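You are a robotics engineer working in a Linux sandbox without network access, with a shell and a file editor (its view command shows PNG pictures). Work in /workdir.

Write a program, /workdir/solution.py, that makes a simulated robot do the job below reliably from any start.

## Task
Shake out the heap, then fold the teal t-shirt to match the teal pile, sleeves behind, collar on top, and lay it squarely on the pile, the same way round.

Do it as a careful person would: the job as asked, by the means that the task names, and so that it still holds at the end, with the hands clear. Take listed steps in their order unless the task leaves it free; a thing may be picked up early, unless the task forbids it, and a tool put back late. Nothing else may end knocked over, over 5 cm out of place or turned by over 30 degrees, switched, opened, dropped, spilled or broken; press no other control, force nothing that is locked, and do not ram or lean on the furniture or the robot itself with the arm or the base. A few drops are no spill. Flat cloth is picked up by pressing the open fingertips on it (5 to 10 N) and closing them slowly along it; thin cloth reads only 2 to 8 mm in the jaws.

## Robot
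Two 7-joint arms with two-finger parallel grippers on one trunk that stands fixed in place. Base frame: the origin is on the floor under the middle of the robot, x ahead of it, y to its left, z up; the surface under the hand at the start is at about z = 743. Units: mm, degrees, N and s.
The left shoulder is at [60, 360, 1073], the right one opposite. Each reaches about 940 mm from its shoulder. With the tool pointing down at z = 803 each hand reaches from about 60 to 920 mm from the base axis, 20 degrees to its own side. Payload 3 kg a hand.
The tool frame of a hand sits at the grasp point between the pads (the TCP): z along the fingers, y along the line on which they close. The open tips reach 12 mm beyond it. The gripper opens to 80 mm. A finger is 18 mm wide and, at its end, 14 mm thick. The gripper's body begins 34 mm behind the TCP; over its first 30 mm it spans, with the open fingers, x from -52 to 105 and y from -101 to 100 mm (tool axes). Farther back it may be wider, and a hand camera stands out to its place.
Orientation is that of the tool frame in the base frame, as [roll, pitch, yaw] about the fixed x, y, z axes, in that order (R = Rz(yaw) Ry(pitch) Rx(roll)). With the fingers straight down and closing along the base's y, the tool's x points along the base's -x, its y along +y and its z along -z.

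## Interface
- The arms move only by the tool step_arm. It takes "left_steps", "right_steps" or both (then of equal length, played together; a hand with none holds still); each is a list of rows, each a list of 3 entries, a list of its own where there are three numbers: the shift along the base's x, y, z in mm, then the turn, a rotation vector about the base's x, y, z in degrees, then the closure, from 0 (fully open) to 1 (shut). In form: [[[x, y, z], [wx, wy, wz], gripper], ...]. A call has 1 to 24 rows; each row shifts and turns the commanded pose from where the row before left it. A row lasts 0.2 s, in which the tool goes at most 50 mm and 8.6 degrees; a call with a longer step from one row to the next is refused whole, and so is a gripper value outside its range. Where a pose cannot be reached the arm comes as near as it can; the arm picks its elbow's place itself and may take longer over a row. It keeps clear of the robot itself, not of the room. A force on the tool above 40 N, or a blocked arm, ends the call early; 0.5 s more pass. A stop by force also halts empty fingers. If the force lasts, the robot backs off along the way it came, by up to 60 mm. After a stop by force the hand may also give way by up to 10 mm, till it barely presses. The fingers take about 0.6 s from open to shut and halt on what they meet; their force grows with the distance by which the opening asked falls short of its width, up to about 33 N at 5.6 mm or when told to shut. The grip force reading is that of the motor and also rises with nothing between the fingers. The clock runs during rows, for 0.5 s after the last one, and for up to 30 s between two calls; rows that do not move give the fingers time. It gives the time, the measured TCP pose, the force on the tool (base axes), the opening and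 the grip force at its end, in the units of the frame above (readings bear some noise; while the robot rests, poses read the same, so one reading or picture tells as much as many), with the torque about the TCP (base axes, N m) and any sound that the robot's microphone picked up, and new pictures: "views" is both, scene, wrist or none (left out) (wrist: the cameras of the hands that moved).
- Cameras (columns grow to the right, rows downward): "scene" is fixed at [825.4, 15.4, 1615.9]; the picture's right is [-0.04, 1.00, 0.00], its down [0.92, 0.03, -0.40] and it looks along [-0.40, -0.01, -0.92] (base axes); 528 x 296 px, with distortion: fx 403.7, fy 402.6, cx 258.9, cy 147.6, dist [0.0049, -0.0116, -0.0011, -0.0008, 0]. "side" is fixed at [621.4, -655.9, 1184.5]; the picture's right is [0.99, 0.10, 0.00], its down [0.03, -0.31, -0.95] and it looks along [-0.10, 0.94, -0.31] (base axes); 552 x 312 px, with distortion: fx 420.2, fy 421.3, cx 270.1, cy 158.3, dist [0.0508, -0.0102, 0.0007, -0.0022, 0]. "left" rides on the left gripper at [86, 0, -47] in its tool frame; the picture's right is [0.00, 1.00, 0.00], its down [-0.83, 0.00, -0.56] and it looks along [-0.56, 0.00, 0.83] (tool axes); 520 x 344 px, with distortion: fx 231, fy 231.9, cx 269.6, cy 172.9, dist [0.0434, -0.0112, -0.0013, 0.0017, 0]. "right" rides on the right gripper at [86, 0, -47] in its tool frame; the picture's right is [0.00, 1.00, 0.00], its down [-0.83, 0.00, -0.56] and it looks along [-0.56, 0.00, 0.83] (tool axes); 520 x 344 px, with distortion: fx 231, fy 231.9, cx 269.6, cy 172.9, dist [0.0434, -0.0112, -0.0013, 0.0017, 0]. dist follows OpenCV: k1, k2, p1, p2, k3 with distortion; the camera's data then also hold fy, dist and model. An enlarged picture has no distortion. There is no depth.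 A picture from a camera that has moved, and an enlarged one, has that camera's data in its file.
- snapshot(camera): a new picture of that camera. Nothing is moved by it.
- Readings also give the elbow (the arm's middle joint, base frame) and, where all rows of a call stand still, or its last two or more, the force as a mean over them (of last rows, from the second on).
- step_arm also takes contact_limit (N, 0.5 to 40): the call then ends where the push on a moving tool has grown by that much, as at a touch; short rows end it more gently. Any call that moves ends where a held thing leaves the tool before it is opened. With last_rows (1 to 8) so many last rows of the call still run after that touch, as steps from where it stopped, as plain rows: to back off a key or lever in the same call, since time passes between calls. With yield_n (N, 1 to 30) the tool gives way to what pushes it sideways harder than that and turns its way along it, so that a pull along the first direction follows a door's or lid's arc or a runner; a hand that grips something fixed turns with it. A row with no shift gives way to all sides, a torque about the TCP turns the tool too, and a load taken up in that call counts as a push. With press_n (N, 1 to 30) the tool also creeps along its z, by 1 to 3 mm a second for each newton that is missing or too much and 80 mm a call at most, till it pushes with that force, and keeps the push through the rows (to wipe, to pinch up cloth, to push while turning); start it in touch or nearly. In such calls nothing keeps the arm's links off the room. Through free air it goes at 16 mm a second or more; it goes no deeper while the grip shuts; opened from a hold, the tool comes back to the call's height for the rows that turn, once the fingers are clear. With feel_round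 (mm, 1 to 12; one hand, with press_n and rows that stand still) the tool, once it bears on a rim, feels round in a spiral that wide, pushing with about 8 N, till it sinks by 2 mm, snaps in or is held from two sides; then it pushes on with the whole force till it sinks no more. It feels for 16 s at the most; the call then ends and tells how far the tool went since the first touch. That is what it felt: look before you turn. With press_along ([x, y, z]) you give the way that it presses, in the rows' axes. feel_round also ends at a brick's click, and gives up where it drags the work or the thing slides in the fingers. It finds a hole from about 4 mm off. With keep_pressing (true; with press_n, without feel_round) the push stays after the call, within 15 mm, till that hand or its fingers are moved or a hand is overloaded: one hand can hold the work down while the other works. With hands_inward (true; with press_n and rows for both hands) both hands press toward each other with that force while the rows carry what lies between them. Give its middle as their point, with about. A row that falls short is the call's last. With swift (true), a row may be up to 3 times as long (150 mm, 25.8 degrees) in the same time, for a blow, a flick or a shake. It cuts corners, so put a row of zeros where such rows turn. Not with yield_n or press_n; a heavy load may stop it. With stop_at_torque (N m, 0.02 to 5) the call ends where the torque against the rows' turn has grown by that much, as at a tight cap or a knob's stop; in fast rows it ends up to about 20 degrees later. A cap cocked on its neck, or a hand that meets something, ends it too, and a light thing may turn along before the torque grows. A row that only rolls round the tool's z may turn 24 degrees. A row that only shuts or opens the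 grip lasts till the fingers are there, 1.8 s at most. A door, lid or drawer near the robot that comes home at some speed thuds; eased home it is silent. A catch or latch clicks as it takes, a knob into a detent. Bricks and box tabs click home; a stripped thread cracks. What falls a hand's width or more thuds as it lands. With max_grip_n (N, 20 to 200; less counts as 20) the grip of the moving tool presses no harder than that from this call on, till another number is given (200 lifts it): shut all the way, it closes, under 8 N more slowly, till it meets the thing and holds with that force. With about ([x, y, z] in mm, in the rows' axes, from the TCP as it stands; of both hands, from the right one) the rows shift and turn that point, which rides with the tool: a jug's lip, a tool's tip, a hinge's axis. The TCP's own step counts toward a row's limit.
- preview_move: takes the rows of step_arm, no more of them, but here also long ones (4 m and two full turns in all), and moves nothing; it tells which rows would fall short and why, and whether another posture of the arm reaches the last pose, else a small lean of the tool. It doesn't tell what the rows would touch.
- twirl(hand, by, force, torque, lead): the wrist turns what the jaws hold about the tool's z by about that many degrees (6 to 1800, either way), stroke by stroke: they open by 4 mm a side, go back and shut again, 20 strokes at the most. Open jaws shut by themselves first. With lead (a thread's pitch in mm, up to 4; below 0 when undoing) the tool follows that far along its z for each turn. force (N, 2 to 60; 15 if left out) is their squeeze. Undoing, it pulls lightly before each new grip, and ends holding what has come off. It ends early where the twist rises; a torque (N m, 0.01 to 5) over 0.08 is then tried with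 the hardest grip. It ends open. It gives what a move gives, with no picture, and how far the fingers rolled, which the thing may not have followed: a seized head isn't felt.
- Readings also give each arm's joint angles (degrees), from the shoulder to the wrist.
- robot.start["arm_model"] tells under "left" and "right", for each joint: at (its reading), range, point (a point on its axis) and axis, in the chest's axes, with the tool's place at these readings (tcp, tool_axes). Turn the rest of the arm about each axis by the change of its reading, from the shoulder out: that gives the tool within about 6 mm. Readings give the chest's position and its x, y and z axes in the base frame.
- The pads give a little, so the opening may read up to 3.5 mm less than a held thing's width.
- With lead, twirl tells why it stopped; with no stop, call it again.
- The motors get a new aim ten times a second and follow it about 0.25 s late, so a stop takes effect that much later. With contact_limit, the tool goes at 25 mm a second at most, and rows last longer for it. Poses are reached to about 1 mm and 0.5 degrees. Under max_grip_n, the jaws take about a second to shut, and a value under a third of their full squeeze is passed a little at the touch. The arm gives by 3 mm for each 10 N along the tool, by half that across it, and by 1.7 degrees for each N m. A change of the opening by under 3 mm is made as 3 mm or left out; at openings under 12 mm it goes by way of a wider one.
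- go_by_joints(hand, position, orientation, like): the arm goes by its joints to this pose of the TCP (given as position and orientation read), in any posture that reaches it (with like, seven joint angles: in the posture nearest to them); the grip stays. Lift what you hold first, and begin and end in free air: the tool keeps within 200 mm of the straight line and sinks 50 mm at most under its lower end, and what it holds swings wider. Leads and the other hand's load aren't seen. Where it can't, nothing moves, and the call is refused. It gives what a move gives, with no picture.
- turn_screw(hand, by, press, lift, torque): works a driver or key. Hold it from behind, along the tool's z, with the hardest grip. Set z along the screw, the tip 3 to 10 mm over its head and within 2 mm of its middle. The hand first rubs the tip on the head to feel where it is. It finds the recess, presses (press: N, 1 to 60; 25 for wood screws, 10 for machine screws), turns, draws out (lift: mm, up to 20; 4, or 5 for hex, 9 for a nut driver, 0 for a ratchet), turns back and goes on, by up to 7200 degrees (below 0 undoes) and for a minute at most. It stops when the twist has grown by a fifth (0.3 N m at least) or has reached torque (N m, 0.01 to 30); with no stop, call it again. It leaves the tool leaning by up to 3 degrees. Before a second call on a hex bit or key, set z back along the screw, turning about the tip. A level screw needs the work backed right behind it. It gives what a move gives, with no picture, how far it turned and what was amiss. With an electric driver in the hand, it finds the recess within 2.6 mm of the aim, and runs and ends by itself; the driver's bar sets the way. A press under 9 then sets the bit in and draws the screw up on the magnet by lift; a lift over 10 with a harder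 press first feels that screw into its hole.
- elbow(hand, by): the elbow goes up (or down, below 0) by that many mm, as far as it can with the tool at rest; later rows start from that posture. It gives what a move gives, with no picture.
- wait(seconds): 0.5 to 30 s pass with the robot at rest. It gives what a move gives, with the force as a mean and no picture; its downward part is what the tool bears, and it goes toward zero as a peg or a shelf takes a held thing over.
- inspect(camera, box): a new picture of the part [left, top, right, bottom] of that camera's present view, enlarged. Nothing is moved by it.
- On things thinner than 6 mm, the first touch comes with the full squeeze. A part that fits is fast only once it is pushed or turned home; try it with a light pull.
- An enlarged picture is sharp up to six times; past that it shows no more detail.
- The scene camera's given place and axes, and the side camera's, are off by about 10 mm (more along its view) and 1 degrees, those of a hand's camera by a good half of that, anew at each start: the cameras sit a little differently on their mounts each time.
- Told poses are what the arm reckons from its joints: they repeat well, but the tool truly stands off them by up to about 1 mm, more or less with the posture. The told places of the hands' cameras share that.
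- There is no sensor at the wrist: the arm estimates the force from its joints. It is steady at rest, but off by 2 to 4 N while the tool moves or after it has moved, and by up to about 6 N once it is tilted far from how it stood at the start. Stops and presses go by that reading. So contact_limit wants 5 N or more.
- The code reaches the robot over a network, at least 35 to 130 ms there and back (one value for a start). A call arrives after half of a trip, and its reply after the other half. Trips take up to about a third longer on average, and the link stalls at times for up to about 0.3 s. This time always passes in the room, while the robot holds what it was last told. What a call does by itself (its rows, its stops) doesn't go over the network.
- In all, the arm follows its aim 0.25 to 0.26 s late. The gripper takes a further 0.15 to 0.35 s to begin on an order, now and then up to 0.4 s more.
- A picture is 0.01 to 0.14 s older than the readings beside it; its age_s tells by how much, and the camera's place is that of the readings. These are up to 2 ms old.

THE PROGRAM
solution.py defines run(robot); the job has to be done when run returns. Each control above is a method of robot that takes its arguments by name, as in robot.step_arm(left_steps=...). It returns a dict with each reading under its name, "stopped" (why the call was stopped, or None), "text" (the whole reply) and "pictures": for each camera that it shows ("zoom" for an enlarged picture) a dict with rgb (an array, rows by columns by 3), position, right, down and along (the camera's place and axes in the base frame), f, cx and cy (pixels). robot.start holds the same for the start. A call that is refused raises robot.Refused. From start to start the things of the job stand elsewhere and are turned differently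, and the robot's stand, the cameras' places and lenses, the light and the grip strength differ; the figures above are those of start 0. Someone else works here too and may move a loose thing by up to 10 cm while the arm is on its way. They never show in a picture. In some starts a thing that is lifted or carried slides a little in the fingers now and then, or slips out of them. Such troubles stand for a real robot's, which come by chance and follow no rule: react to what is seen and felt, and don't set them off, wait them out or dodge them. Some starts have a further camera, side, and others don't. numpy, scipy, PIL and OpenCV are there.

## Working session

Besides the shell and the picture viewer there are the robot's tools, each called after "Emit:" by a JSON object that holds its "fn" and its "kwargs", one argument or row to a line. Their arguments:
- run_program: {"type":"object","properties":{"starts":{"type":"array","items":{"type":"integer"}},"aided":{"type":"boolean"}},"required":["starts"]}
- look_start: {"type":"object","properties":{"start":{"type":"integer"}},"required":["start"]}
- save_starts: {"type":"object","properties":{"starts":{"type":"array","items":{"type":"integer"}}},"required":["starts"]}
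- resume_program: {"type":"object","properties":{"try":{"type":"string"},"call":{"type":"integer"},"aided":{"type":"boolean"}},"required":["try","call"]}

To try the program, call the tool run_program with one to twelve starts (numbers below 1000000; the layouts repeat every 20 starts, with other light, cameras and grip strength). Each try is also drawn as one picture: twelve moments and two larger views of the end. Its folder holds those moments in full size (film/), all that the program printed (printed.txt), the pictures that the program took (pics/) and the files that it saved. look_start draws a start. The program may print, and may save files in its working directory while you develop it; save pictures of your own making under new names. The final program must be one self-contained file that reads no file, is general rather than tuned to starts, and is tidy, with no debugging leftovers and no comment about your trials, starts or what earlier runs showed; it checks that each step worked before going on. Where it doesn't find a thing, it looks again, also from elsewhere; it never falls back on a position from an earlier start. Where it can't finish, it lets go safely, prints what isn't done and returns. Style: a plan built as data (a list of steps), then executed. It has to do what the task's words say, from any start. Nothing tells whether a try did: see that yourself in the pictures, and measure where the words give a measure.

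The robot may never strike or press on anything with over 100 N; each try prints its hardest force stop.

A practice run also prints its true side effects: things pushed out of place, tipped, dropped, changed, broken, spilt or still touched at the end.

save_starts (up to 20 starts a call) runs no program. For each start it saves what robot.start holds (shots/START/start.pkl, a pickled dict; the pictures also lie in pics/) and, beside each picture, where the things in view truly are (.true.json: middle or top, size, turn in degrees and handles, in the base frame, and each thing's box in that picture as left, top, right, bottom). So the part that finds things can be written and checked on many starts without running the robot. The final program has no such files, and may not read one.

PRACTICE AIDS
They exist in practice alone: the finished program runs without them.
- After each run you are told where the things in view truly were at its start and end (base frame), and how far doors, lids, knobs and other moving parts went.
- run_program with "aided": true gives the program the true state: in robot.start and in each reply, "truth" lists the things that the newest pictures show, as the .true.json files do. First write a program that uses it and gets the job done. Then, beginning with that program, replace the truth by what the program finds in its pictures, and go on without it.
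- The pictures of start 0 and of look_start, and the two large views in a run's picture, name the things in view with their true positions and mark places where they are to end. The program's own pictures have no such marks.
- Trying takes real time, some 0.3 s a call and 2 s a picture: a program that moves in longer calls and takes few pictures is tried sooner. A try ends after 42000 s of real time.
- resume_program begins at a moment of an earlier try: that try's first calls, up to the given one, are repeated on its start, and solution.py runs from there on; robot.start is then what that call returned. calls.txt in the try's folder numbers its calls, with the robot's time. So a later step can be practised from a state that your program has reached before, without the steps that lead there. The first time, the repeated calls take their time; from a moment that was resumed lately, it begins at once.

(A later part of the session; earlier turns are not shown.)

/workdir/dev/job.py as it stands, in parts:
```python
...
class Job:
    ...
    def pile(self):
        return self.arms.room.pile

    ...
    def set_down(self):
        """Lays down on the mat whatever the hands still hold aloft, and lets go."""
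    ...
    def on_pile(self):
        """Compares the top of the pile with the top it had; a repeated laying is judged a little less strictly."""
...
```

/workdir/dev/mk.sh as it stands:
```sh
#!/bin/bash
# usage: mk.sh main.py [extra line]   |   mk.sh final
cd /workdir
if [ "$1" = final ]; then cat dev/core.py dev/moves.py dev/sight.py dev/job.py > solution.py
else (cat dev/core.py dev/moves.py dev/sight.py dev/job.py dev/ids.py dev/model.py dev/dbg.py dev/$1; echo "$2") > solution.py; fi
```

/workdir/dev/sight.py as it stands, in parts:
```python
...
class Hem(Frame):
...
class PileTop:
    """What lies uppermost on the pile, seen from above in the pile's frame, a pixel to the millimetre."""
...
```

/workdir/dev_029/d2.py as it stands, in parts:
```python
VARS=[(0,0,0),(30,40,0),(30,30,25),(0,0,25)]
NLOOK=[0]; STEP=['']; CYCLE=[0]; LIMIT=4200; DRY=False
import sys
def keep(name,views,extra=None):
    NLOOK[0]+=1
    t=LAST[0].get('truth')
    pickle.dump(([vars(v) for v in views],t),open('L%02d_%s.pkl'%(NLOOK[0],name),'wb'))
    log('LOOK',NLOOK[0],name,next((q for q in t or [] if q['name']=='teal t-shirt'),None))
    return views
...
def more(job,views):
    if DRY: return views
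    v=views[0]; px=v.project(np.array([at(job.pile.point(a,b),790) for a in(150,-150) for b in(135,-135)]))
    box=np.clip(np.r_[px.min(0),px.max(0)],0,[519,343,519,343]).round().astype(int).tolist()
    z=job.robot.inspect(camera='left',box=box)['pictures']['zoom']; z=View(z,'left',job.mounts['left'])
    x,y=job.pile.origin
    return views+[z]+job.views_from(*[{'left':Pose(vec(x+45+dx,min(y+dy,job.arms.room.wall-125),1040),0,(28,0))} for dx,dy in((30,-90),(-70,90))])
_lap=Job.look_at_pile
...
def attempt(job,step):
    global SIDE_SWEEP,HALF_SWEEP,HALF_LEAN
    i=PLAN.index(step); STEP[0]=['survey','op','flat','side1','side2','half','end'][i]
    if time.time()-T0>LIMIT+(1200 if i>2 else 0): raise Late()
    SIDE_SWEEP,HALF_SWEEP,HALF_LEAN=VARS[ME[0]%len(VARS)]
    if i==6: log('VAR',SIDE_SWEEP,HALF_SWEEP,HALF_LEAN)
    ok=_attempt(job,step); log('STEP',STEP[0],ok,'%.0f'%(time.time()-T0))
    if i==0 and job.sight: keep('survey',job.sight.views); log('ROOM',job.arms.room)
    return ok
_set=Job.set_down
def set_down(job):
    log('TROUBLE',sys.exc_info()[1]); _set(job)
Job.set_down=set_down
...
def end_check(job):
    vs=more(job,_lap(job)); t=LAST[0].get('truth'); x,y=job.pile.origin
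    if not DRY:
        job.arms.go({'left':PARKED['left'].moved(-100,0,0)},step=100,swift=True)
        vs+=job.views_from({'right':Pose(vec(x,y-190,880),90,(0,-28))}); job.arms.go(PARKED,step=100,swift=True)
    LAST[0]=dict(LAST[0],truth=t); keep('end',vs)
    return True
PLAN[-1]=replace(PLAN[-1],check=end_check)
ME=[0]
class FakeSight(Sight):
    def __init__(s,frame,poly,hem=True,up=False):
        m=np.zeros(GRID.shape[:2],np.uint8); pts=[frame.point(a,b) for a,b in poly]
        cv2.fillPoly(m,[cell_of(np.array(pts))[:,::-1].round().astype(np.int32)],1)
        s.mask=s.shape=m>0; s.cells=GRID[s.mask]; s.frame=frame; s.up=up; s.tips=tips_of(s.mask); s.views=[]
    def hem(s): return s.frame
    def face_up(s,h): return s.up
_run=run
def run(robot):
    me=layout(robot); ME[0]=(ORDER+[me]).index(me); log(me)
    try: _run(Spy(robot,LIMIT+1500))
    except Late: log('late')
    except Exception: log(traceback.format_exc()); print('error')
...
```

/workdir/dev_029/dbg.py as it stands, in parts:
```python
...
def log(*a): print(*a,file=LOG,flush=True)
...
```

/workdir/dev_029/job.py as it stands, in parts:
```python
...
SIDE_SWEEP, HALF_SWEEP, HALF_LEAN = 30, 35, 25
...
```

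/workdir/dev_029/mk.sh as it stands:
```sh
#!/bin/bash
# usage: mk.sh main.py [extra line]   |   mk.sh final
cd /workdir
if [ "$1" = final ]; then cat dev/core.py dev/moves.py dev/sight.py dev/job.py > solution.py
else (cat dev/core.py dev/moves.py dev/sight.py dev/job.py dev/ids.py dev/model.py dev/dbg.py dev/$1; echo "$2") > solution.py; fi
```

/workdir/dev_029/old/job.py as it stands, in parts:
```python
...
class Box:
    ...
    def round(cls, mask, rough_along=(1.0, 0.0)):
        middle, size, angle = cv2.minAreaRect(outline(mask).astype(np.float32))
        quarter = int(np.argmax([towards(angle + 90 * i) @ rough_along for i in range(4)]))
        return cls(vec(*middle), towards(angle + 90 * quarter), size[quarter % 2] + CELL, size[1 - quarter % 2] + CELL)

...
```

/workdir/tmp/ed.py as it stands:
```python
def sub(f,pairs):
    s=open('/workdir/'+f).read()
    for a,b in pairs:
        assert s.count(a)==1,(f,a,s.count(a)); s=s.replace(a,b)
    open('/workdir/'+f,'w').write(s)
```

```bash
cd /workdir; cat dev/job.py
```

```text
# ---------------------------------------------------------------- the job

SURVEY = [{"left": Pose(vec(590, 150, 1190), 0, (20, 0)), "right": Pose(vec(590, -290, 1190), 0, (20, 0))},
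          {"left": Pose(vec(600, 300, 1060), -75, (0, -28)), "right": Pose(vec(600, -280, 1060), 75, (0, 28))},
          {"left": Pose(vec(520, 200, 1020), -20, (-15, 5)), "right": Pose(vec(520, -200, 1020), 20, (-15, -5))}]
LOOKS = [{"left": Pose(vec(570, 60, 1170), 0, (28, 0)), "right": Pose(vec(570, -240, 1170), 0, (28, 0))},
         {"left": Pose(vec(700, 60, 1120), 0, (16, 0)), "right": Pose(vec(700, -240, 1120), 0, (16, 0))}]
SHAKE_AT, DRAW_FROM, DRAW_TO = vec(570, -70), vec(805, -100), vec(385, -100)
EMPTY, FIRM = 0.8, 1.95
FOLDED_LENGTH = 250


def strip_width(ahead):
    """The width to fold to; the hem's end is narrower, so that it stays hidden."""
    return float(np.interp(ahead, [0, 330], [172, 186]))


class Job:
    def __init__(self, robot):
        self.robot, self.arms = robot, Arms(robot)
        self.mounts = {hand: np.zeros(6) for hand in HANDS}
        self.sight = self.spine = self.bare_pile = None
        self.held_at, self.shakes, self.landings = [], 0, 0

    @property
    def pile(self):
        return self.arms.room.pile

    # -------- looking

    def views_from(self, *places):
        views = []
        for poses in places:
            self.arms.go(poses, step=100, swift=True)
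            for hand in HANDS if poses is LOOKS[0] else ():
                self.arms.untwist(hand, 20)
            views += [View(self.robot.snapshot(camera=hand)["pictures"][hand], hand, self.mounts[hand]) for hand in poses]
        return views

    def follow_pile(self, views, least_shift):
        """Takes the pile's place anew from these views, if they show it whole and by itself."""
        old, new = self.pile, find_pile(views)
        if (new and least_shift <= norm(new.origin - old.origin) < 160 and new.along @ old.along > 0.7
                and max(abs(new.length - old.length), abs(new.width - old.width)) < 22):
            self.arms.room = replace(self.arms.room, pile=new)

    def look(self):
        views = self.views_from(*LOOKS)
        self.follow_pile(views, 20)
        self.sight = Sight.of(views, self.pile) or Sight.of(self.views_from(*SURVEY[1:]), self.pile)

    def look_at_pile(self):
        x, y = self.pile.origin
        above = Pose(vec(x + 45, min(y, self.arms.room.wall - 125), 1040), 0, (28, 0))
        return self.views_from({"left": above, "right": PARKED["right"]})[:1]

    # -------- handling cloth

    def nip(self, poses):
        """Presses the open fingertips on the cloth and closes them along it."""
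        arms = self.arms
        arms.go({hand: pose.moved(0, 0, 20) for hand, pose in poses.items()}, poses, exact=True)
        if any(norm((arms.pose[hand].p - poses[hand].p) * (1, 1, 0.4)) > 12 for hand in poses):
            raise Trouble("the hands did not get to the cloth")
        arms.pose.update({hand: replace(arms.pose[hand], gap=arms.opening(hand)) for hand in poses})
        for _ in range(5):
            arms.go(*[{hand: arms.pose[hand] for hand in poses}] * 5, exact=True, press_n=7)
            if min(arms.force(hand)[2] for hand in poses) > 4.5:
                break
        shut = {hand: replace(arms.pose[hand], gap=0.0) for hand in poses}
        for _ in range(2):
            if not arms.go({hand: pose.moved(1.2, 0, 0) for hand, pose in shut.items()}, shut, exact=True, max_grip_n=20):
                break
        for _ in range(5):
            before = {hand: arms.opening(hand) for hand in poses}
            arms.wait(0.5)
            if all(arms.reply[hand + "_gripper_force"] > 12 or before[hand] - arms.opening(hand) < 0.2 for hand in poses):
                break

    def pinch(self, options, route):
        """Takes the cloth at the grips; a hand that catches too little tries again farther in."""
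        arms = self.arms
        trouble, poses, taken = choose_pinch(options, route, arms.room)
        if trouble > 40:
            raise OutOfReach("the hands cannot get there")
        arms.go({**PARKED, **{hand: replace(pose, p=at(pose.p, 960)) for hand, pose in poses.items()}}, step=100, swift=True)
        for hand in poses:
            arms.untwist(hand, 30)
        for enough in (FIRM, FIRM, EMPTY):
            self.nip(poses)
            poses = {hand: pose.moved(*(-6 * towards(taken[hand].out)), 0) for hand, pose in poses.items()
                     if arms.opening(hand) < enough}
            if not poses:
                return {hand: arms.pose[hand] for hand in taken}, taken
            arms.go({hand: replace(arms.pose[hand].moved(0, 0, 8), gap=pose.gap) for hand, pose in poses.items()},
                    {hand: pose.moved(0, 0, 50) for hand, pose in poses.items()}, exact=True)
        raise Trouble("the fingers catch no cloth")

    def carry(self, waypoints, step):
        stopped = self.arms.go(*waypoints, step=step, swift=True, max_grip_n=200)
        if stopped or any(self.arms.opening(hand) < EMPTY for hand in waypoints[-1]):
            raise Trouble(stopped or "the cloth slipped out")

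    def let_go(self, gap=32.0, sweep=(0.0, 0.0, 0.0)):
        """Opens the jaws, brushes the pinched pleat over by the sweep, and lifts the hands."""
        arms = self.arms
        free = {hand: replace(pose, gap=gap) for hand, pose in arms.pose.items() if pose.gap < 1}
        if free:
            self.held_at = [pose.p[:2] for pose in free.values()]
            swept = {hand: pose.moved(*sweep) for hand, pose in free.items()}
            arms.go(free, swept, {hand: pose.moved(0, 0, 35) for hand, pose in swept.items()}, exact=True, max_grip_n=20)
        low = {hand: replace(pose, p=at(pose.p, 920)) for hand, pose in arms.pose.items() if pose.p[2] < 900}
        if low:
            arms.go(low, step=70, swift=True)

    def set_down(self):
        """Lays down on the mat whatever the hands still hold aloft, and lets go."""
        arms = self.arms
        if any(pose.gap < 1 and arms.opening(hand) > EMPTY and pose.p[2] > 860 for hand, pose in arms.pose.items()):
            hold = Hold.of(arms.pose)
            high = hold.to(DRAW_FROM, 1185, line=90.0, span=min(hold.span, 300))
            arms.go(hold.to(hold.middle, 1185).poses(), *hold.to(hold.middle, 1185).way_to(high),
                    *laying(high, DRAW_FROM, DRAW_TO), step=110, swift=True)
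        self.let_go()
        self.held_at = []

    def fetch(self):
        """Brings the shirt back onto the mat with one hand, from the pile or from where two hands don't reach it."""
        xy, thick = (self.sight.innermost(), 45) if self.sight else (self.pile.origin, PILE_Z - TABLE_Z + 30)
        hand = "left" if xy[1] > -60 else "right"

        def route(pinch, taken):
            way = [at(xy, 900), at(np.clip(xy, (450, -300), (680, 300)), 1230), at(SHAKE_AT + (130, 0), 1200),
                   at(SHAKE_AT - (70, 0), TABLE_Z + 60)]
            return [{hand: Pose(p, pinch[hand].yaw, gap=0.0)} for p in way]

        bearing = heading(xy - shoulder(hand)[:2])
        self.carry(route(*self.pinch([{hand: Grip(xy, bearing, bearing + 90, 50, thick)}], route)), 90)
        self.let_go()
        self.look()

    def stretch(self, hold, widest):
        """Widens the hold till the cloth is taut."""
        arms = self.arms
        while hold.span < widest - 5:
            wider = replace(hold, span=min(hold.span + 120, widest)).poses()
            stopped = arms.go({hand: replace(arms.pose[hand], p=wider[hand].p) for hand in HANDS},
                              step=10, exact=True, contact_limit=6)
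            span, hold = hold.span, replace(hold, span=Hold.of(arms.pose).span)
            if min(arms.opening(hand) for hand in HANDS) < EMPTY:
                raise Trouble("the cloth slipped out")
            if stopped or hold.span < span + 3 or (arms.force("right") - arms.force("left"))[:2] @ towards(hold.line) > 7:
                break
        return replace(hold, span=hold.span - 10)

    def spread(self, grips, hanging, way, widest):
        """Lifts the shirt by two grips, stretches and shakes it, and lays it down along a way."""
        def lifting(pinch, taken):
            low = Hold.of(pinch)
            low = low.to(low.middle, TABLE_Z + 90)
            high = hanging(low, taken).to(SHAKE_AT, 1200)
            return high, [low.poses()] + low.way_to(high)

        def route(pinch, taken):
            high, lift = lifting(pinch, taken)
            return lift + laying(replace(high, span=max(high.span, 0.75 * widest)), *way(pinch))[::2]

        pinch, taken = self.pinch([dict(zip(HANDS, pair)) for pair in (grips, grips[::-1])], route)
        high, lift = lifting(pinch, taken)
        self.carry(lift, 110)
        high = self.stretch(high, widest)
        up, down = high.to(SHAKE_AT, 1250).poses(), high.to(SHAKE_AT, 1150).poses()
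        lay = laying(high, *way(pinch))
        self.carry([up, down, down, up, up, down, down, up], 110)
        self.carry(lay[:1], 90)
        self.carry(lay[1:], 149)
        self.let_go()

    def spread_any(self, choices, *how):
        for grips in choices:
            try:
                self.spread(grips, *how)
                return self.look()
            except OutOfReach:
                continue
        self.fetch()

    def fold(self, moves, left_first, lean=0.0):
        """Carries two grips over to their targets."""
        grips, targets = (dict(zip(HANDS, part)) for part in zip(*sorted(moves, key=lambda move: -move[0].xy @ left_first)))
        onward = -towards(grips["left"].out)
        pinch, _ = self.pinch([grips], lambda pinch, taken: folding(pinch, targets, lean * onward))
        self.carry(folding(pinch, targets, lean * onward), 60)
        self.let_go(32, at(30 * onward, 0))
        self.look()

    # -------- the steps

    def survey(self):
        views = self.views_from(*SURVEY)
        self.mounts = fit_mounts(views)
        pile = find_pile(views) or find_pile(self.views_from(*LOOKS, PARKED))
        if not pile:
            raise Trouble("the pile is not in view")
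        self.arms.room = Room(pile, find_wall(views, pile))
        near = self.look_at_pile()
        self.follow_pile(near, 0)
        self.arms.room = Room(self.pile, find_wall(views + near, self.pile))
        self.sight = Sight.of(views, self.pile)
        if not self.sight:
            self.look()

    def shake_out(self):
        def hanging(low, taken):
            return replace(tips_outward(low, taken), line=90.0, span=low.span + 30)

        self.shakes += 1
        sight, held = self.sight, self.held_at
        pairs = sight.sleeve_pairs(held) + sight.side_pairs() + sight.tip_pairs(held, self.shakes % 3 > 0) if sight else []
        choices = [[Grip(tip.xy - 22 * tip.out, heading(tip.out), heading(tip.out) + 90, 42) for tip in pair] for pair in pairs]
        self.spread_any(choices, hanging, lambda pinch: (DRAW_FROM, DRAW_TO), 600)

    def lay_flat(self):
        """Lifts the shirt by its hem and lays it on its front, across the table."""
        hem = self.sight.hem()
        out = heading(-hem.along)
        front = out + 180 * self.sight.face_up(hem)
        pile_edge = self.pile.extent_in_y()[0] - 4

        def hanging(low, taken):
            return replace(low, line=0.0, span=low.span - 10)

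        def way(pinch):
            facing = towards(front - Hold.of(pinch).line)[1]
            spare = np.clip(pile_edge - 155, 0, 90)
            end = vec(495 + 0.7 * spare, spare - 280) if facing < 0 else vec(495, min(pile_edge - 65, 105))
            return end - (0, 430 * np.sign(facing)), end, 1150, 1.35, 6

        choices = [[Grip(self.sight.corner(hem, side, 18, 12), out - 20 * side, out, 36) for side in (1, -1)],
                   [Grip(self.sight.corner(hem, side, 15, 18), out - 45 * side, out + 90, 32) for side in (1, -1)]]
        self.spread_any(choices, hanging, way, 320)

    def fold_side(self, side):
        sight, spine = self.sight, self.spine
        sleeve, out = sight.sleeve(spine, side), heading(side * across(spine.along))
        grips = [Grip(sight.corner(spine, side, 22, 18), out, out, 30), Grip(sleeve.xy - 20 * sleeve.out, out, out, 30)]
        targets = []
        for grip, height, allowance in zip(grips, (24, 30), (0, 7)):
            ahead, aside = spine.local(grip.xy)
            crease = strip_width(ahead) / 2 + allowance + (4 if side == 1 else 0)
            targets.append(at(spine.point(ahead, 2 * side * crease - aside), TABLE_Z + height))
        self.fold(zip(grips, targets), vec(0, 1))

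    def fold_in_half(self):
        sight, spine = self.sight, self.spine
        out = heading(-spine.along)
        grips = [Grip(sight.corner(spine, side, 18, 9), out, out, 40, 10) for side in (1, -1)]
        aheads, asides = spine.local(np.array([grip.xy for grip in grips]))
        collar = max(sight.end(spine, 1, 0, 70), (sight.end(spine, 1, 75) + sight.end(spine, 1, -75)) / 2 + 12)
        middle = (sight.flank(spine, 1, 280, 60) - sight.flank(spine, -1, 280, 60)) / 2
        targets = [at(spine.point(2 * (collar - FOLDED_LENGTH) - ahead, middle + aside), TABLE_Z + 40)
                   for ahead, aside in zip(aheads, asides - asides.mean())]
        self.fold(zip(grips, targets), vec(-1, 0), 25)

    def bundle(self):
        return Box.round(opened(self.sight.mask, 20), self.spine.along)

    def lay_on_pile(self):
        """Hangs the folded shirt from its fold, turns its chest away and lays it on the pile from the far end."""
        self.bare_pile = self.look_at_pile()
        self.follow_pile(self.bare_pile, 0)
        sight, bundle, pile, room = self.sight, self.bundle(), self.pile, self.arms.room
        fold = Frame(bundle.point(sight.end(bundle, -1, 0, 40), 0), bundle.along)
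        length = sight.end(fold, 1, 0, 70)
        flanks = {hand: sight.flank(fold, -SIDE[hand], 35, 15) for hand in HANDS}
        centre, aside = (flanks["left"] - flanks["right"]) / 2, min(sum(flanks.values()) / 2 - 15, 76)
        cramped = np.clip(max(pile.point(ahead, aside)[1] for ahead in (LEAD, -LEAD)) + 118 - room.wall, 0, 45)
        asides = {"left": aside - 0.35 * cramped, "right": 0.15 * cramped - aside}
        splay, middle = (12 - 0.55 * cramped, 22 + 0.2 * cramped), sum(asides.values()) / 2
        edges = np.array([sight.end(fold, -1, -centre - asides[hand]) for hand in HANDS])
        edges = np.clip(edges.mean(), edges - 4, edges + 4)
        out = heading(-bundle.along)
        places = {hand: fold.point(edge + 14, -centre - asides[hand]) for hand, edge in zip(HANDS, edges)}
        tight = max(splay[1] - np.interp(norm(places["right"] - shoulder("right")[:2]), (440, 560), (6, 34)), 0)
        first_splay = (splay[0] + 0.5 * tight, splay[1] - tight)
        grips = {hand: Grip(places[hand], out, out, 46, 14, tuple(-SIDE[hand] * lean * across(bundle.along)), 6)
                 for hand, lean in zip(HANDS, first_splay)}

        def stages(pinch, taken):
            low = replace(Hold.of(pinch), splay=first_splay)
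            start, top, leftward = low.middle, PILE_Z + length + 25, max(bundle.along[1], 0)
            lift = [low.to(start[:2] + ahead * bundle.along + (outward * (610 - start[0]), 0), z) for ahead, outward, z in
                    ((10, 0, start[2] + 45), (50 + 20 * leftward, 0.25, start[2] + 175), (50 + 70 * leftward, 0.8, top - 10))]
            turned = low.to(vec(640, start[1] + 120 * leftward), top, splay=splay,
                            line=wrap(low.line + heading(pile.along) - out, 90))
            lay = landing(turned, room, length, middle - 2 - 0.15 * cramped, middle - 5 - 0.25 * cramped)
            return [hold.poses() for hold in lift] + lift[-1].way_to(turned), lay

        options = [dict(grips, left=replace(grips["left"], most_lean=most)) for most in (6, 14, 22, 30)]
        lift, lay = stages(*self.pinch(options, lambda pinch, taken: sum(stages(pinch, taken), [])))
        self.carry(lift, 55)
        self.carry(lay[:1], 55)
        self.arms.untwist("left", 10, -14)
        self.carry(lay[:1] * 3, 55)
        self.carry(lay[1:], 70)
        self.let_go(30, at(-36 * pile.along, 8))
        self.sight, self.landings = None, self.landings + 1

    # -------- the checks

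    def all_found(self):
        return bool(self.pile and self.sight)

    def hem_shows(self):
        """A rumpled hem will do where another shake by the sleeves is impossible or has not helped."""
        hem = self.sight and self.sight.hem()
        return bool(hem and (hem.smooth or self.shakes % 4 == 0 or not self.sight.sleeve_pairs(self.held_at)))

    def lies_flat(self):
        sight = self.sight
        hem = sight and sight.hem()
        if not hem or len(sight.flower) > 20 or abs(hem.along[1]) < 0.9:
            return False
        self.spine = sight.spine(hem)
        collar, shoulders = (np.array([sight.end(self.spine, 1, aside * side, window) for side in (1, -1)])
                             for aside, window in ((50, 16), (97, 8)))
        return (sight.spread(self.spine, 1) and sight.spread(self.spine, -1) and 385 < collar.mean() < 445
                and np.ptp(collar) < 12 and min(collar - shoulders) > 11)

    def side_folded(self, side):
        return all(abs(self.sight.flank(self.spine, side, ahead, 20) - strip_width(ahead) / 2) < (19 if ahead < 240 else 26)
                   for ahead in range(30, 360, 40))

    def one_side_in(self):
        return bool(self.sight) and self.side_folded(1) and self.sight.spread(self.spine, -1)

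    def both_sides_in(self):
        return bool(self.sight) and self.side_folded(1) and self.side_folded(-1)

    def half_folded(self):
        return bool(self.sight) and 204 < self.bundle().length < 250 and 165 < self.bundle().width < 212

    def on_pile(self):
        """Compares the top of the pile with the top it had; a repeated laying is judged a little less strictly."""
        top = PileTop(self.look_at_pile()[0], self.pile, PILE_Z + 18)
        faults = top.faults(PileTop(self.bare_pile[0], self.pile, PILE_Z - 2), self.pile)
        found = [name for name, share in faults.items() if share > 0.9 + 0.1 * self.landings]
        if found:
            print("The shirt on the pile: " + ", ".join(found))
        return not found


@dataclass(frozen=True)
class Step:
    name: str
    act: callable
    check: callable
    tries: int = 2


PLAN = [Step("find the pile and the heap", Job.survey, Job.all_found, 3),
        Step("shake out the heap", Job.shake_out, Job.hem_shows, 10),
        Step("lay the shirt flat on its front", Job.lay_flat, Job.lies_flat, 3),
        Step("fold the first side in", lambda job: job.fold_side(1), Job.one_side_in),
        Step("fold the second side in", lambda job: job.fold_side(-1), Job.both_sides_in),
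        Step("fold the hem up to the collar", Job.fold_in_half, Job.half_folded),
        Step("turn the shirt over onto the pile", Job.lay_on_pile, Job.on_pile)]
START_OVER, MOST_ATTEMPTS, MOST_LANDINGS = 1, 64, 4


def attempt(job, step):
    """Carries out one step and tells whether it worked. The hands are free afterwards."""
    try:
        step.act(job)
        return step.check(job)
    except (Trouble, job.robot.Refused) as trouble:
        print("%s: %s" % (step.name, trouble))
        job.set_down()
        if job.pile:
            job.look()
        return False


def next_index(job, index, failures):
    """After a failure: the same step again while its start still holds, else a fresh start; None to give up."""
    if job.landings >= MOST_LANDINGS:
        return None
    if index <= START_OVER:
        return index if failures < PLAN[index].tries else None
    if failures < PLAN[index].tries and PLAN[index - 1].check(job):
        return index
    return START_OVER + (index > START_OVER + 1 and PLAN[START_OVER].check(job))


def run(robot):
    job, index, failures = Job(robot), 0, 0
    try:
        for _ in range(MOST_ATTEMPTS):
            if attempt(job, PLAN[index]):
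                index, failures = index + 1, 0
                if index == len(PLAN):
                    return
            else:
                following = next_index(job, index, failures + 1)
                if following is None:
                    break
                index, failures = following, (failures + 1) * (following == index)
    except (Trouble, robot.Refused) as trouble:
        print(trouble)
    print("Not done: " + "; ".join(step.name for step in PLAN[index:]))
```

```bash
cd /workdir; cat dev/dbg.py dev/mock.py; echo ----; cat tmp/m.py; echo ----; cat tmp/m2.py; echo ----; cat tmp/mm2.py
```

```text
import time, pickle, traceback
T0=time.time()
LOG=open('log.txt','w')
def log(*a): print(*a,file=LOG,flush=True)
def layout(robot):
    p=robot.start['left_position']; return min(IDS,key=lambda s:abs(IDS[s][0]-p[0])+abs(IDS[s][1]-p[1]))
class Late(BaseException): pass
VIEWS='both'; CPU=[0]; NCALL=[0]; LAST=[None]
def shirt_truth(reply):
    return next((t for t in reply.get('truth') or [] if t['name']=='teal t-shirt'),None)
def note(reply,tag):
    st=(reply['stopped'] or '')[:160]
    f=lambda h:'%s %s F%s o%.1f/%.0f E%s'%(h[0],[round(v) if i<2 else v for i,v in enumerate(reply[h+'_position'])],reply[h+'_force'],reply[h+'_opening'],reply[h+'_gripper_force'],[round(v) for v in reply.get(h+'_elbow')])
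    log('[%d %5.0fs %6.1f] %s | %s | %s %s'%(NCALL[0],time.time()-T0,reply['time_s'],tag,f('left'),f('right'),st))
    log('      J',[[round(v) for v in reply[h+'_joint angles']] for h in ('left','right')])
    t=shirt_truth(reply); x=[l for l in reply['text'].split('\n') if 'short' in l or 'sound' in l or 'could' in l]
    if x: log('      X',x)
    if t: log('      T',[[int(v) for v in c] for c in t['own_corners']+[t['neck']]],'open',t['lies_open'],'top',t['top_z'])
class Spy:
    def __init__(s,robot,limit): s.r=robot; s.start=robot.start; s.Refused=robot.Refused; s.limit=limit
    def __getattr__(s,name):
        fn=getattr(s.r,name)
        def call(**kw):
            if time.time()-T0>s.limit: raise Late()
            if name=='step_arm': VIEWS and kw.setdefault('views',VIEWS)
            NCALL[0]+=1
            cpu=time.process_time()-CPU[0]; r=fn(**kw); LAST[0]=r; CPU[0]=time.process_time()
            if name in('step_arm','wait','go_by_joints','elbow'):
                who=[f.name for f in traceback.extract_stack()[:-1] if f.name not in('go','play2','carry','play','send','run','call','main','<module>','_run_code','_run_module_as_main','run_path','_run_module_code')][-2:]
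                n=len(kw.get('left_steps') or kw.get('right_steps') or [])
                note(r,'/'.join(who)+' n%d c%.1f '%(n,cpu)+' '.join(k for k in kw if k not in('left_steps','right_steps','views','position','orientation')))
            return r
        return call
"""Kinematic stand-in without cloth: checks rows, reach and clearances."""
import pickle,numpy as np,sys,runpy
from scipy.spatial.transform import Rotation as Rot
class Refused(Exception): pass
class Mock:
    Refused=Refused
    def __init__(s,start,G,pics):
        s.start=pickle.load(open(f'/workdir/shots/{start}/start.pkl','rb')); s.G=G; s.pics=pics; s.n=0
        s.r={k:v for k,v in s.start.items() if k!='pictures'}
        s.start['truth']=pics(0,'left')[1]
    def step_arm(s,**kw):
        G=s.G; r=s.r=dict(s.r); n=len(kw.get('left_steps') or kw.get('right_steps')); assert 1<=n<=24
        k=3 if kw.get('swift') else 1; worst=[1e9,0,1e9]
        for i in range(n):
            for h in ('left','right'):
                if h+'_steps' not in kw: continue
                d,w,g=kw[h+'_steps'][i]; assert np.linalg.norm(d)<=50*k and np.linalg.norm(w)<=8.6*k and 0<=g<=1
                r[h+'_position']=(np.array(r[h+'_position'])+d).round(2).tolist()
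                r[h+'_orientation']=(Rot.from_rotvec(w,degrees=True)*Rot.from_euler('xyz',r[h+'_orientation'],degrees=True)).as_euler('xyz',degrees=True).tolist()
                r[h+'_opening']=max(80*(1-g),3)
        r['time_s']+=0.2*n+0.65; r['stopped']=None
        return r
    def snapshot(s,camera):
        p,t=s.pics(s.n//2,camera); s.n+=1
        return dict(s.r,pictures={camera:p},truth=t)
    def go_by_joints(s,**kw): return s.r
    def elbow(s,**kw): return s.r
    def preview_move(s,**kw): return 0
    def inspect(s,**kw): return s.r
    def wait(s,seconds): s.r=dict(s.r,time_s=s.r['time_s']+seconds); return s.r
----
import sys,os,time; sys.path.insert(0,'/workdir/dev'); os.chdir('/workdir/tmp')
from mock import *
import importlib.util
for s in map(int,sys.argv[1:]):
    sp=importlib.util.spec_from_file_location('sol','/workdir/solution.py'); m=importlib.util.module_from_spec(sp); sys.modules['sol']=m; sp.loader.exec_module(m); G=vars(m)
    def pics(i,h):
        p,hh,mm,t=pickle.load(open(f'/workdir/runs/004_start{s}/s{min(i,2)}_{h}.pkl','rb')) if i<4 or not os.path.exists(f'/workdir/runs/004_start{s}/a_{h}.pkl') else pickle.load(open(f'/workdir/runs/004_start{s}/a_{h}.pkl','rb'))
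        return p,t
    t=time.time(); r=Mock(s,G,pics); G['run'](r); print(s,r.r['time_s'],time.time()-t)
    L=open('log.txt').read()
    if 'Traceback' in L: print(L[-900:])
    print([l for l in L.split('\n') if 'TROUBLE' in l])
----
"""kinematic dry run of all stages for all piles"""
import sys,os,time; sys.path.insert(0,'/workdir/dev'); os.chdir('/workdir/tmp')
from mock import *
import importlib.util
sp=importlib.util.spec_from_file_location('sol','/workdir/solution.py'); m=importlib.util.module_from_spec(sp); sys.modules['sol']=m; sp.loader.exec_module(m); G=vars(m); globals().update(G)
P={0:(617,334,25),1:(609,280,-5),2:(647,292,24),3:(591,284,-9),4:(643,288,0),5:(659,283,-3),6:(620,288,-13),7:(635,302,14),8:(618,276,21),9:(655,375,-6),10:(633,301,4),11:(634,294,-5),12:(597,290,-26),13:(613,334,-20),14:(637,336,-22),15:(645,332,15),16:(597,308,-13),17:(620,356,-11),18:(590,361,4),19:(605,318,23)}
G['DRY']=True; out=[]
G['log']=lambda *a:out.append(' '.join(map(str,a)))
if len(sys.argv)>3: exec(sys.argv[3],G)
sym=lambda half:half+[(a,-b) for a,b in half[::-1]]
flat=sym([(0,157),(250,155),(240,190),(330,225),(400,97),(420,54)])
for s in map(int,sys.argv[1].split(',')):
  for sg in (1,-1):
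    r=Mock(1,G,lambda i,h:(None,None)); job=Job(r); x,y,h=P[s]; job.arms.room=Room(Box(vec(x,y)-6*towards(h),towards(h),219,184),570 if s in(0,9,13,17) else 520)
    job.arms.untwist=lambda *a:None; job.arms.force=lambda h:vec(0,0,7); job.look=lambda:job.arms.go(LOOKS[0],step=100,swift=True); job.look_at_pile=lambda:[]; job.follow_pile=lambda *a:None
    e=job.pile.extent_in_y()[0]-4; spare=np.clip(e-155,0,90); Hy=spare-280 if sg>0 else min(e-65,105)
    job.spine=Frame(vec(497+0.7*spare*(sg>0),Hy-5*sg),towards(90*sg)); out.clear(); job.look()
    try:
        if 'f' in sys.argv[2]:
            job.sight=FakeSight(job.spine,flat); job.fold_side(1); job.fold_side(-1)
        if 'h' in sys.argv[2]:
            job.sight=FakeSight(job.spine,sym([(-10,82),(400,92),(420,54)])); job.fold_in_half()
        if 'e' in sys.argv[2]:
            G['STEP'][0]='end'; job.sight=FakeSight(job.spine,sym([(180,90),(400,92),(420,54)])); job.lay_on_pile(); G['STEP'][0]=''
        if 'g' in sys.argv[2]:
            job.sight=None; job.fetch()
    except Trouble as t: out.append('TROUBLE %s'%t)
    import re
    print(s,sg,' | '.join(re.sub(r'\.0\b|trouble |POSE| ','',o.strip()) if 'v' in sys.argv[2] else o.split()[1] for o in out if o.startswith(('trouble','TROUBLE')) or 'v' in sys.argv[2] and ('POSE' in o or 'FAR' in o)))
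----
import sys,os,re; sys.argv=[sys.argv[0]]+sys.argv[1:]
src=open('/workdir/tmp/m2.py').read()
src=src.replace("sym=lambda","""_cp=G['_choose']
def _ch(options,route,room):
    r=_cp(options,route,room)
    if r[1]:
        st,_,t0=leant({**PARKED,**r[1]},room,choices=[np.zeros((1,2))]*2)
        way=route(r[1],r[2]); path,w=cleared(rows_through(st,way,60,20),room)
        loc=lambda p:np.round(room.pile.local(p.p[:2])).astype(int).tolist()
        lean=lambda p:np.round([np.dot(p.lean,room.pile.along),np.dot(p.lean,across(room.pile.along))]).astype(int).tolist()
        far=max(path,key=lambda q:room.pile.local(q['right'].p[:2])[0]-abs(q['right'].p[2]-980)*0.1)
        full=cleared(rows_through(st,way,25,8),room)[0]; mins=[]
        for h,sw in (('right',0),('right',-30),('left',0)):
            p=st[h]; bearing=heading(p.p-shoulder(h)); goal=np.vstack([p.p,p.p+100*p.matrix().T])-(0,0,1073.1)
            q=least_squares(lambda q:np.r_[(tool_points(IK['M'][h],q)-goal).ravel(),q[2]-sw],[-SIDE[h]*bearing,30,sw,130,-30,30,SIDE[h]*(p.yaw-bearing)+30]).x
            Q=IK['follow'](h,q,[(w[h].p,w[h].matrix()) for w in full]); mins.append('J2min %d J1 %d..%d J6 %d'%(Q[:,1].min(),Q[:,0].min(),Q[:,0].max(),q[5]))
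        if 'j' in sys.argv[2]: INFO.append('t %.0f %.0f %s %s'%(t0,w,[np.round(p.lean).astype(int).tolist() for p in r[1].values()],' | '.join(mins))); raise Trouble('x')
        INFO.append('pinch %.0f path %.0f yaw %s lean %s | far %s %s | end %s %s'%(t0,w,[round(p.yaw) for p in r[1].values()],[np.round(p.lean).astype(int).tolist() for p in r[1].values()],[lean(p) for p in far.values()],[loc(p) for p in far.values()],[lean(p) for p in path[-1].values()],[loc(p) for p in path[-1].values()]))
    raise Trouble('x')
INFO=[]; IK={'__name__':'x'}; exec(open('/workdir/tmp/ik.py').read(),IK)
G['_choose']=_ch
sym=lambda""",1)
src=src[:src.index("    import re")]+"    print(s,sg,INFO[-1].replace(', ',','))\n"
exec(src)
```

```bash
cd /workdir; cat tmp/ed.py; python3 - <<'E'
import sys; sys.path.insert(0,'tmp')
from ed import sub
sub('dev/d2.py',[
("VARS=[(0,0,0),(30,40,0),(30,30,25),(0,0,25)]\n",""),
("LIMIT=4200","LIMIT=7000"),
("    global SIDE_SWEEP,HALF_SWEEP,HALF_LEAN\n",""),
("    SIDE_SWEEP,HALF_SWEEP,HALF_LEAN=VARS[ME[0]%len(VARS)]\n",""),
("log('VAR',SIDE_SWEEP,HALF_SWEEP,HALF_LEAN)","log('VAR',30,30,25)"),
("LIMIT+(1200 if i>2 else 0)","LIMIT+(1800 if i>2 else 0)"),
("LIMIT+1500","LIMIT+2600"),
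("""    vs=more(job,_lap(job)); t=LAST[0].get('truth'); x,y=job.pile.origin
""","""    first=_lap(job); vs=more(job,first); t=LAST[0].get('truth'); x,y=job.pile.origin
"""),
("""keep('end',vs)
    return True
""","""keep('end',vs)
    if DRY: return True
    job.look_at_pile=lambda:first
    try: return job.on_pile()
    finally: del job.look_at_pile
_faults=PileTop.faults
def faults(s,*a):
    r=_faults(s,*a); log('FAULTS',{k:round(float(v),2) for k,v in r.items()}); return r
PileTop.faults=faults
"""),
("    def hem(s): return s.frame\n","    def hem(s): return Hem(s.frame.origin,s.frame.along,True)\n"),
])
sub('dev/job.py',[
("""    except (Trouble, robot.Refused) as trouble:
        print(trouble)
    print("Not done""","""    except Exception as error:
        print("Cannot go on: %r" % error)
        job.set_down()
    print("Not done"""),
])
E
bash dev/mk.sh d2.py; python3 tmp/m2.py 0,12,14,18,19,15 fheg; cat tmp/q3.py
```

```text
def sub(f,pairs):
    s=open('/workdir/'+f).read()
    for a,b in pairs:
        assert s.count(a)==1,(f,a,s.count(a)); s=s.replace(a,b)
    open('/workdir/'+f,'w').write(s)
0 1 0.0 | 0.0 | 0.3 | 10.3 | 0.0
0 -1 0.0 | 0.0 | 0.0 | 10.3 | 0.0
12 1 0.0 | 0.0 | 0.0 | 0.0 | 0.0
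12 -1 0.0 | 0.0 | 0.0 | 0.0 | 0.0
14 1 0.0 | 0.0 | 0.0 | 0.0 | 0.0
14 -1 0.0 | 0.0 | 0.0 | 0.0 | 0.0
18 1 0.0 | 0.0 | 0.0 | 1.3 | 0.0
18 -1 0.0 | 0.0 | 0.0 | 0.5 | 0.0
19 1 0.0 | 0.0 | 0.0 | 0.0 | 0.0
19 -1 0.0 | 0.0 | 0.0 | 0.0 | 0.0
15 1 0.0 | 0.0 | 0.0 | 13.8 | 0.0
15 -1 0.0 | 0.0 | 0.0 | 13.8 | 0.0
import sys; exec(open('/workdir/tmp/lib.py').read())
for d in sorted(sum((glob.glob(f'/workdir/runs/{r}_start*') for r in sys.argv[1].split(',')),[])):
  fs=sorted(glob.glob(d+'/L*.pkl')); pile=None
  for i,f in enumerate(fs):
    if 'pile' in f: pv=load(f)[0][0]; pile=find_pile([pv]) or pile
    if not f.endswith('end.pkl') or pile is None: continue
    vs,t=load(f)
    if vs[0].place[1]<200: continue
    F=PileTop(vs[0],pile,PILE_Z+18).faults(PileTop(pv,pile,PILE_Z-2),pile)
    print(f[14:-8].replace('start',''),'%dx%d'%(pile.length,pile.width),' '.join('%s %.2f'%(k[:5],v) for k,v in F.items()),'PASS' if max(F.values())<=1 else '')
```

```bash
cd /workdir; python3 - <<'E'
import sys; sys.path.insert(0,'tmp')
from ed import sub
sub('dev/d2.py',[
("log('TROUBLE',sys.exc_info()[1]); _set(job)","e=sys.exc_info()[1]; log('TROUBLE',e); isinstance(e,Trouble) or log(traceback.format_exc()); _set(job)"),
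])
E
bash dev/mk.sh d2.py; python3 tmp/mm2.py 12,14,19,15,0,9 ej; bash dev/mk.sh d2.py "DRY=True"; python3 tmp/m.py 2 2>&1 | tail -5 | cut -c1-300; bash dev/mk.sh d2.py; tail -3 solution.py
```

```text
12 1 t 0 0 [[24,0],[-12,0]] J2min 2 J1 -21..23 J6 6 | J2min 5 J1 -42..18 J6 -3 | J2min 14 J1 10..27 J6 72
12 -1 t 0 0 [[-16,0],[26,0]] J2min 0 J1 9..49 J6 62 | J2min 1 J1 33..78 J6 69 | J2min 11 J1 -15..75 J6 18
14 1 t 0 0 [[7,0],[-26,0]] J2min 24 J1 -37..14 J6 14 | J2min 10 J1 53..80 J6 0 | J2min 13 J1 -1..19 J6 45
14 -1 t 0 0 [[-20,0],[26,0]] J2min 2 J1 6..49 J6 62 | J2min 3 J1 27..69 J6 69 | J2min 17 J1 -41..61 J6 17
19 1 t 0 1 [[12,0],[-23,0]] J2min 16 J1 -42..20 J6 12 | J2min 4 J1 6..42 J6 -10 | J2min 8 J1 11..29 J6 53
19 -1 t 0 1 [[-15,0],[26,0]] J2min 20 J1 9..51 J6 62 | J2min 26 J1 28..65 J6 69 | J2min 8 J1 -14..75 J6 17
15 1 t 0 14 [[6,0],[-26,0]] J2min 23 J1 -38..22 J6 14 | J2min 7 J1 36..66 J6 0 | J2min 8 J1 0..19 J6 44
15 -1 t 6 14 [[-12,0],[27,0]] J2min 16 J1 9..52 J6 64 | J2min 23 J1 30..65 J6 71 | J2min 10 J1 -5..81 J6 17
0 1 t 0 10 [[19,0],[-20,0]] J2min 13 J1 -35..27 J6 10 | J2min 29 J1 -41..24 J6 -2 | J2min 8 J1 8..30 J6 65
0 -1 t 0 10 [[-15,0],[26,0]] J2min 20 J1 9..52 J6 63 | J2min 26 J1 34..67 J6 70 | J2min 7 J1 -1..77 J6 17
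9 1 t 0 13 [[13,0],[-26,0]] J2min 11 J1 8..64 J6 15 | J2min 11 J1 32..88 J6 0 | J2min 11 J1 6..25 J6 57
9 -1 t 0 13 [[-13,0],[26,0]] J2min 7 J1 8..54 J6 62 | J2min 12 J1 31..69 J6 69 | J2min 11 J1 -15..77 J6 17
Not done: shake out the heap; lay the shirt flat on its front; fold the first side in; fold the second side in; fold the hem up to the collar; turn the shirt over onto the pile
2 322.1500000000002 19.142911195755005
[]
    except Exception: log(traceback.format_exc()); print('error')
ORDER=[18,14,19,15,0,2,9,13,17,12,5,3]
```

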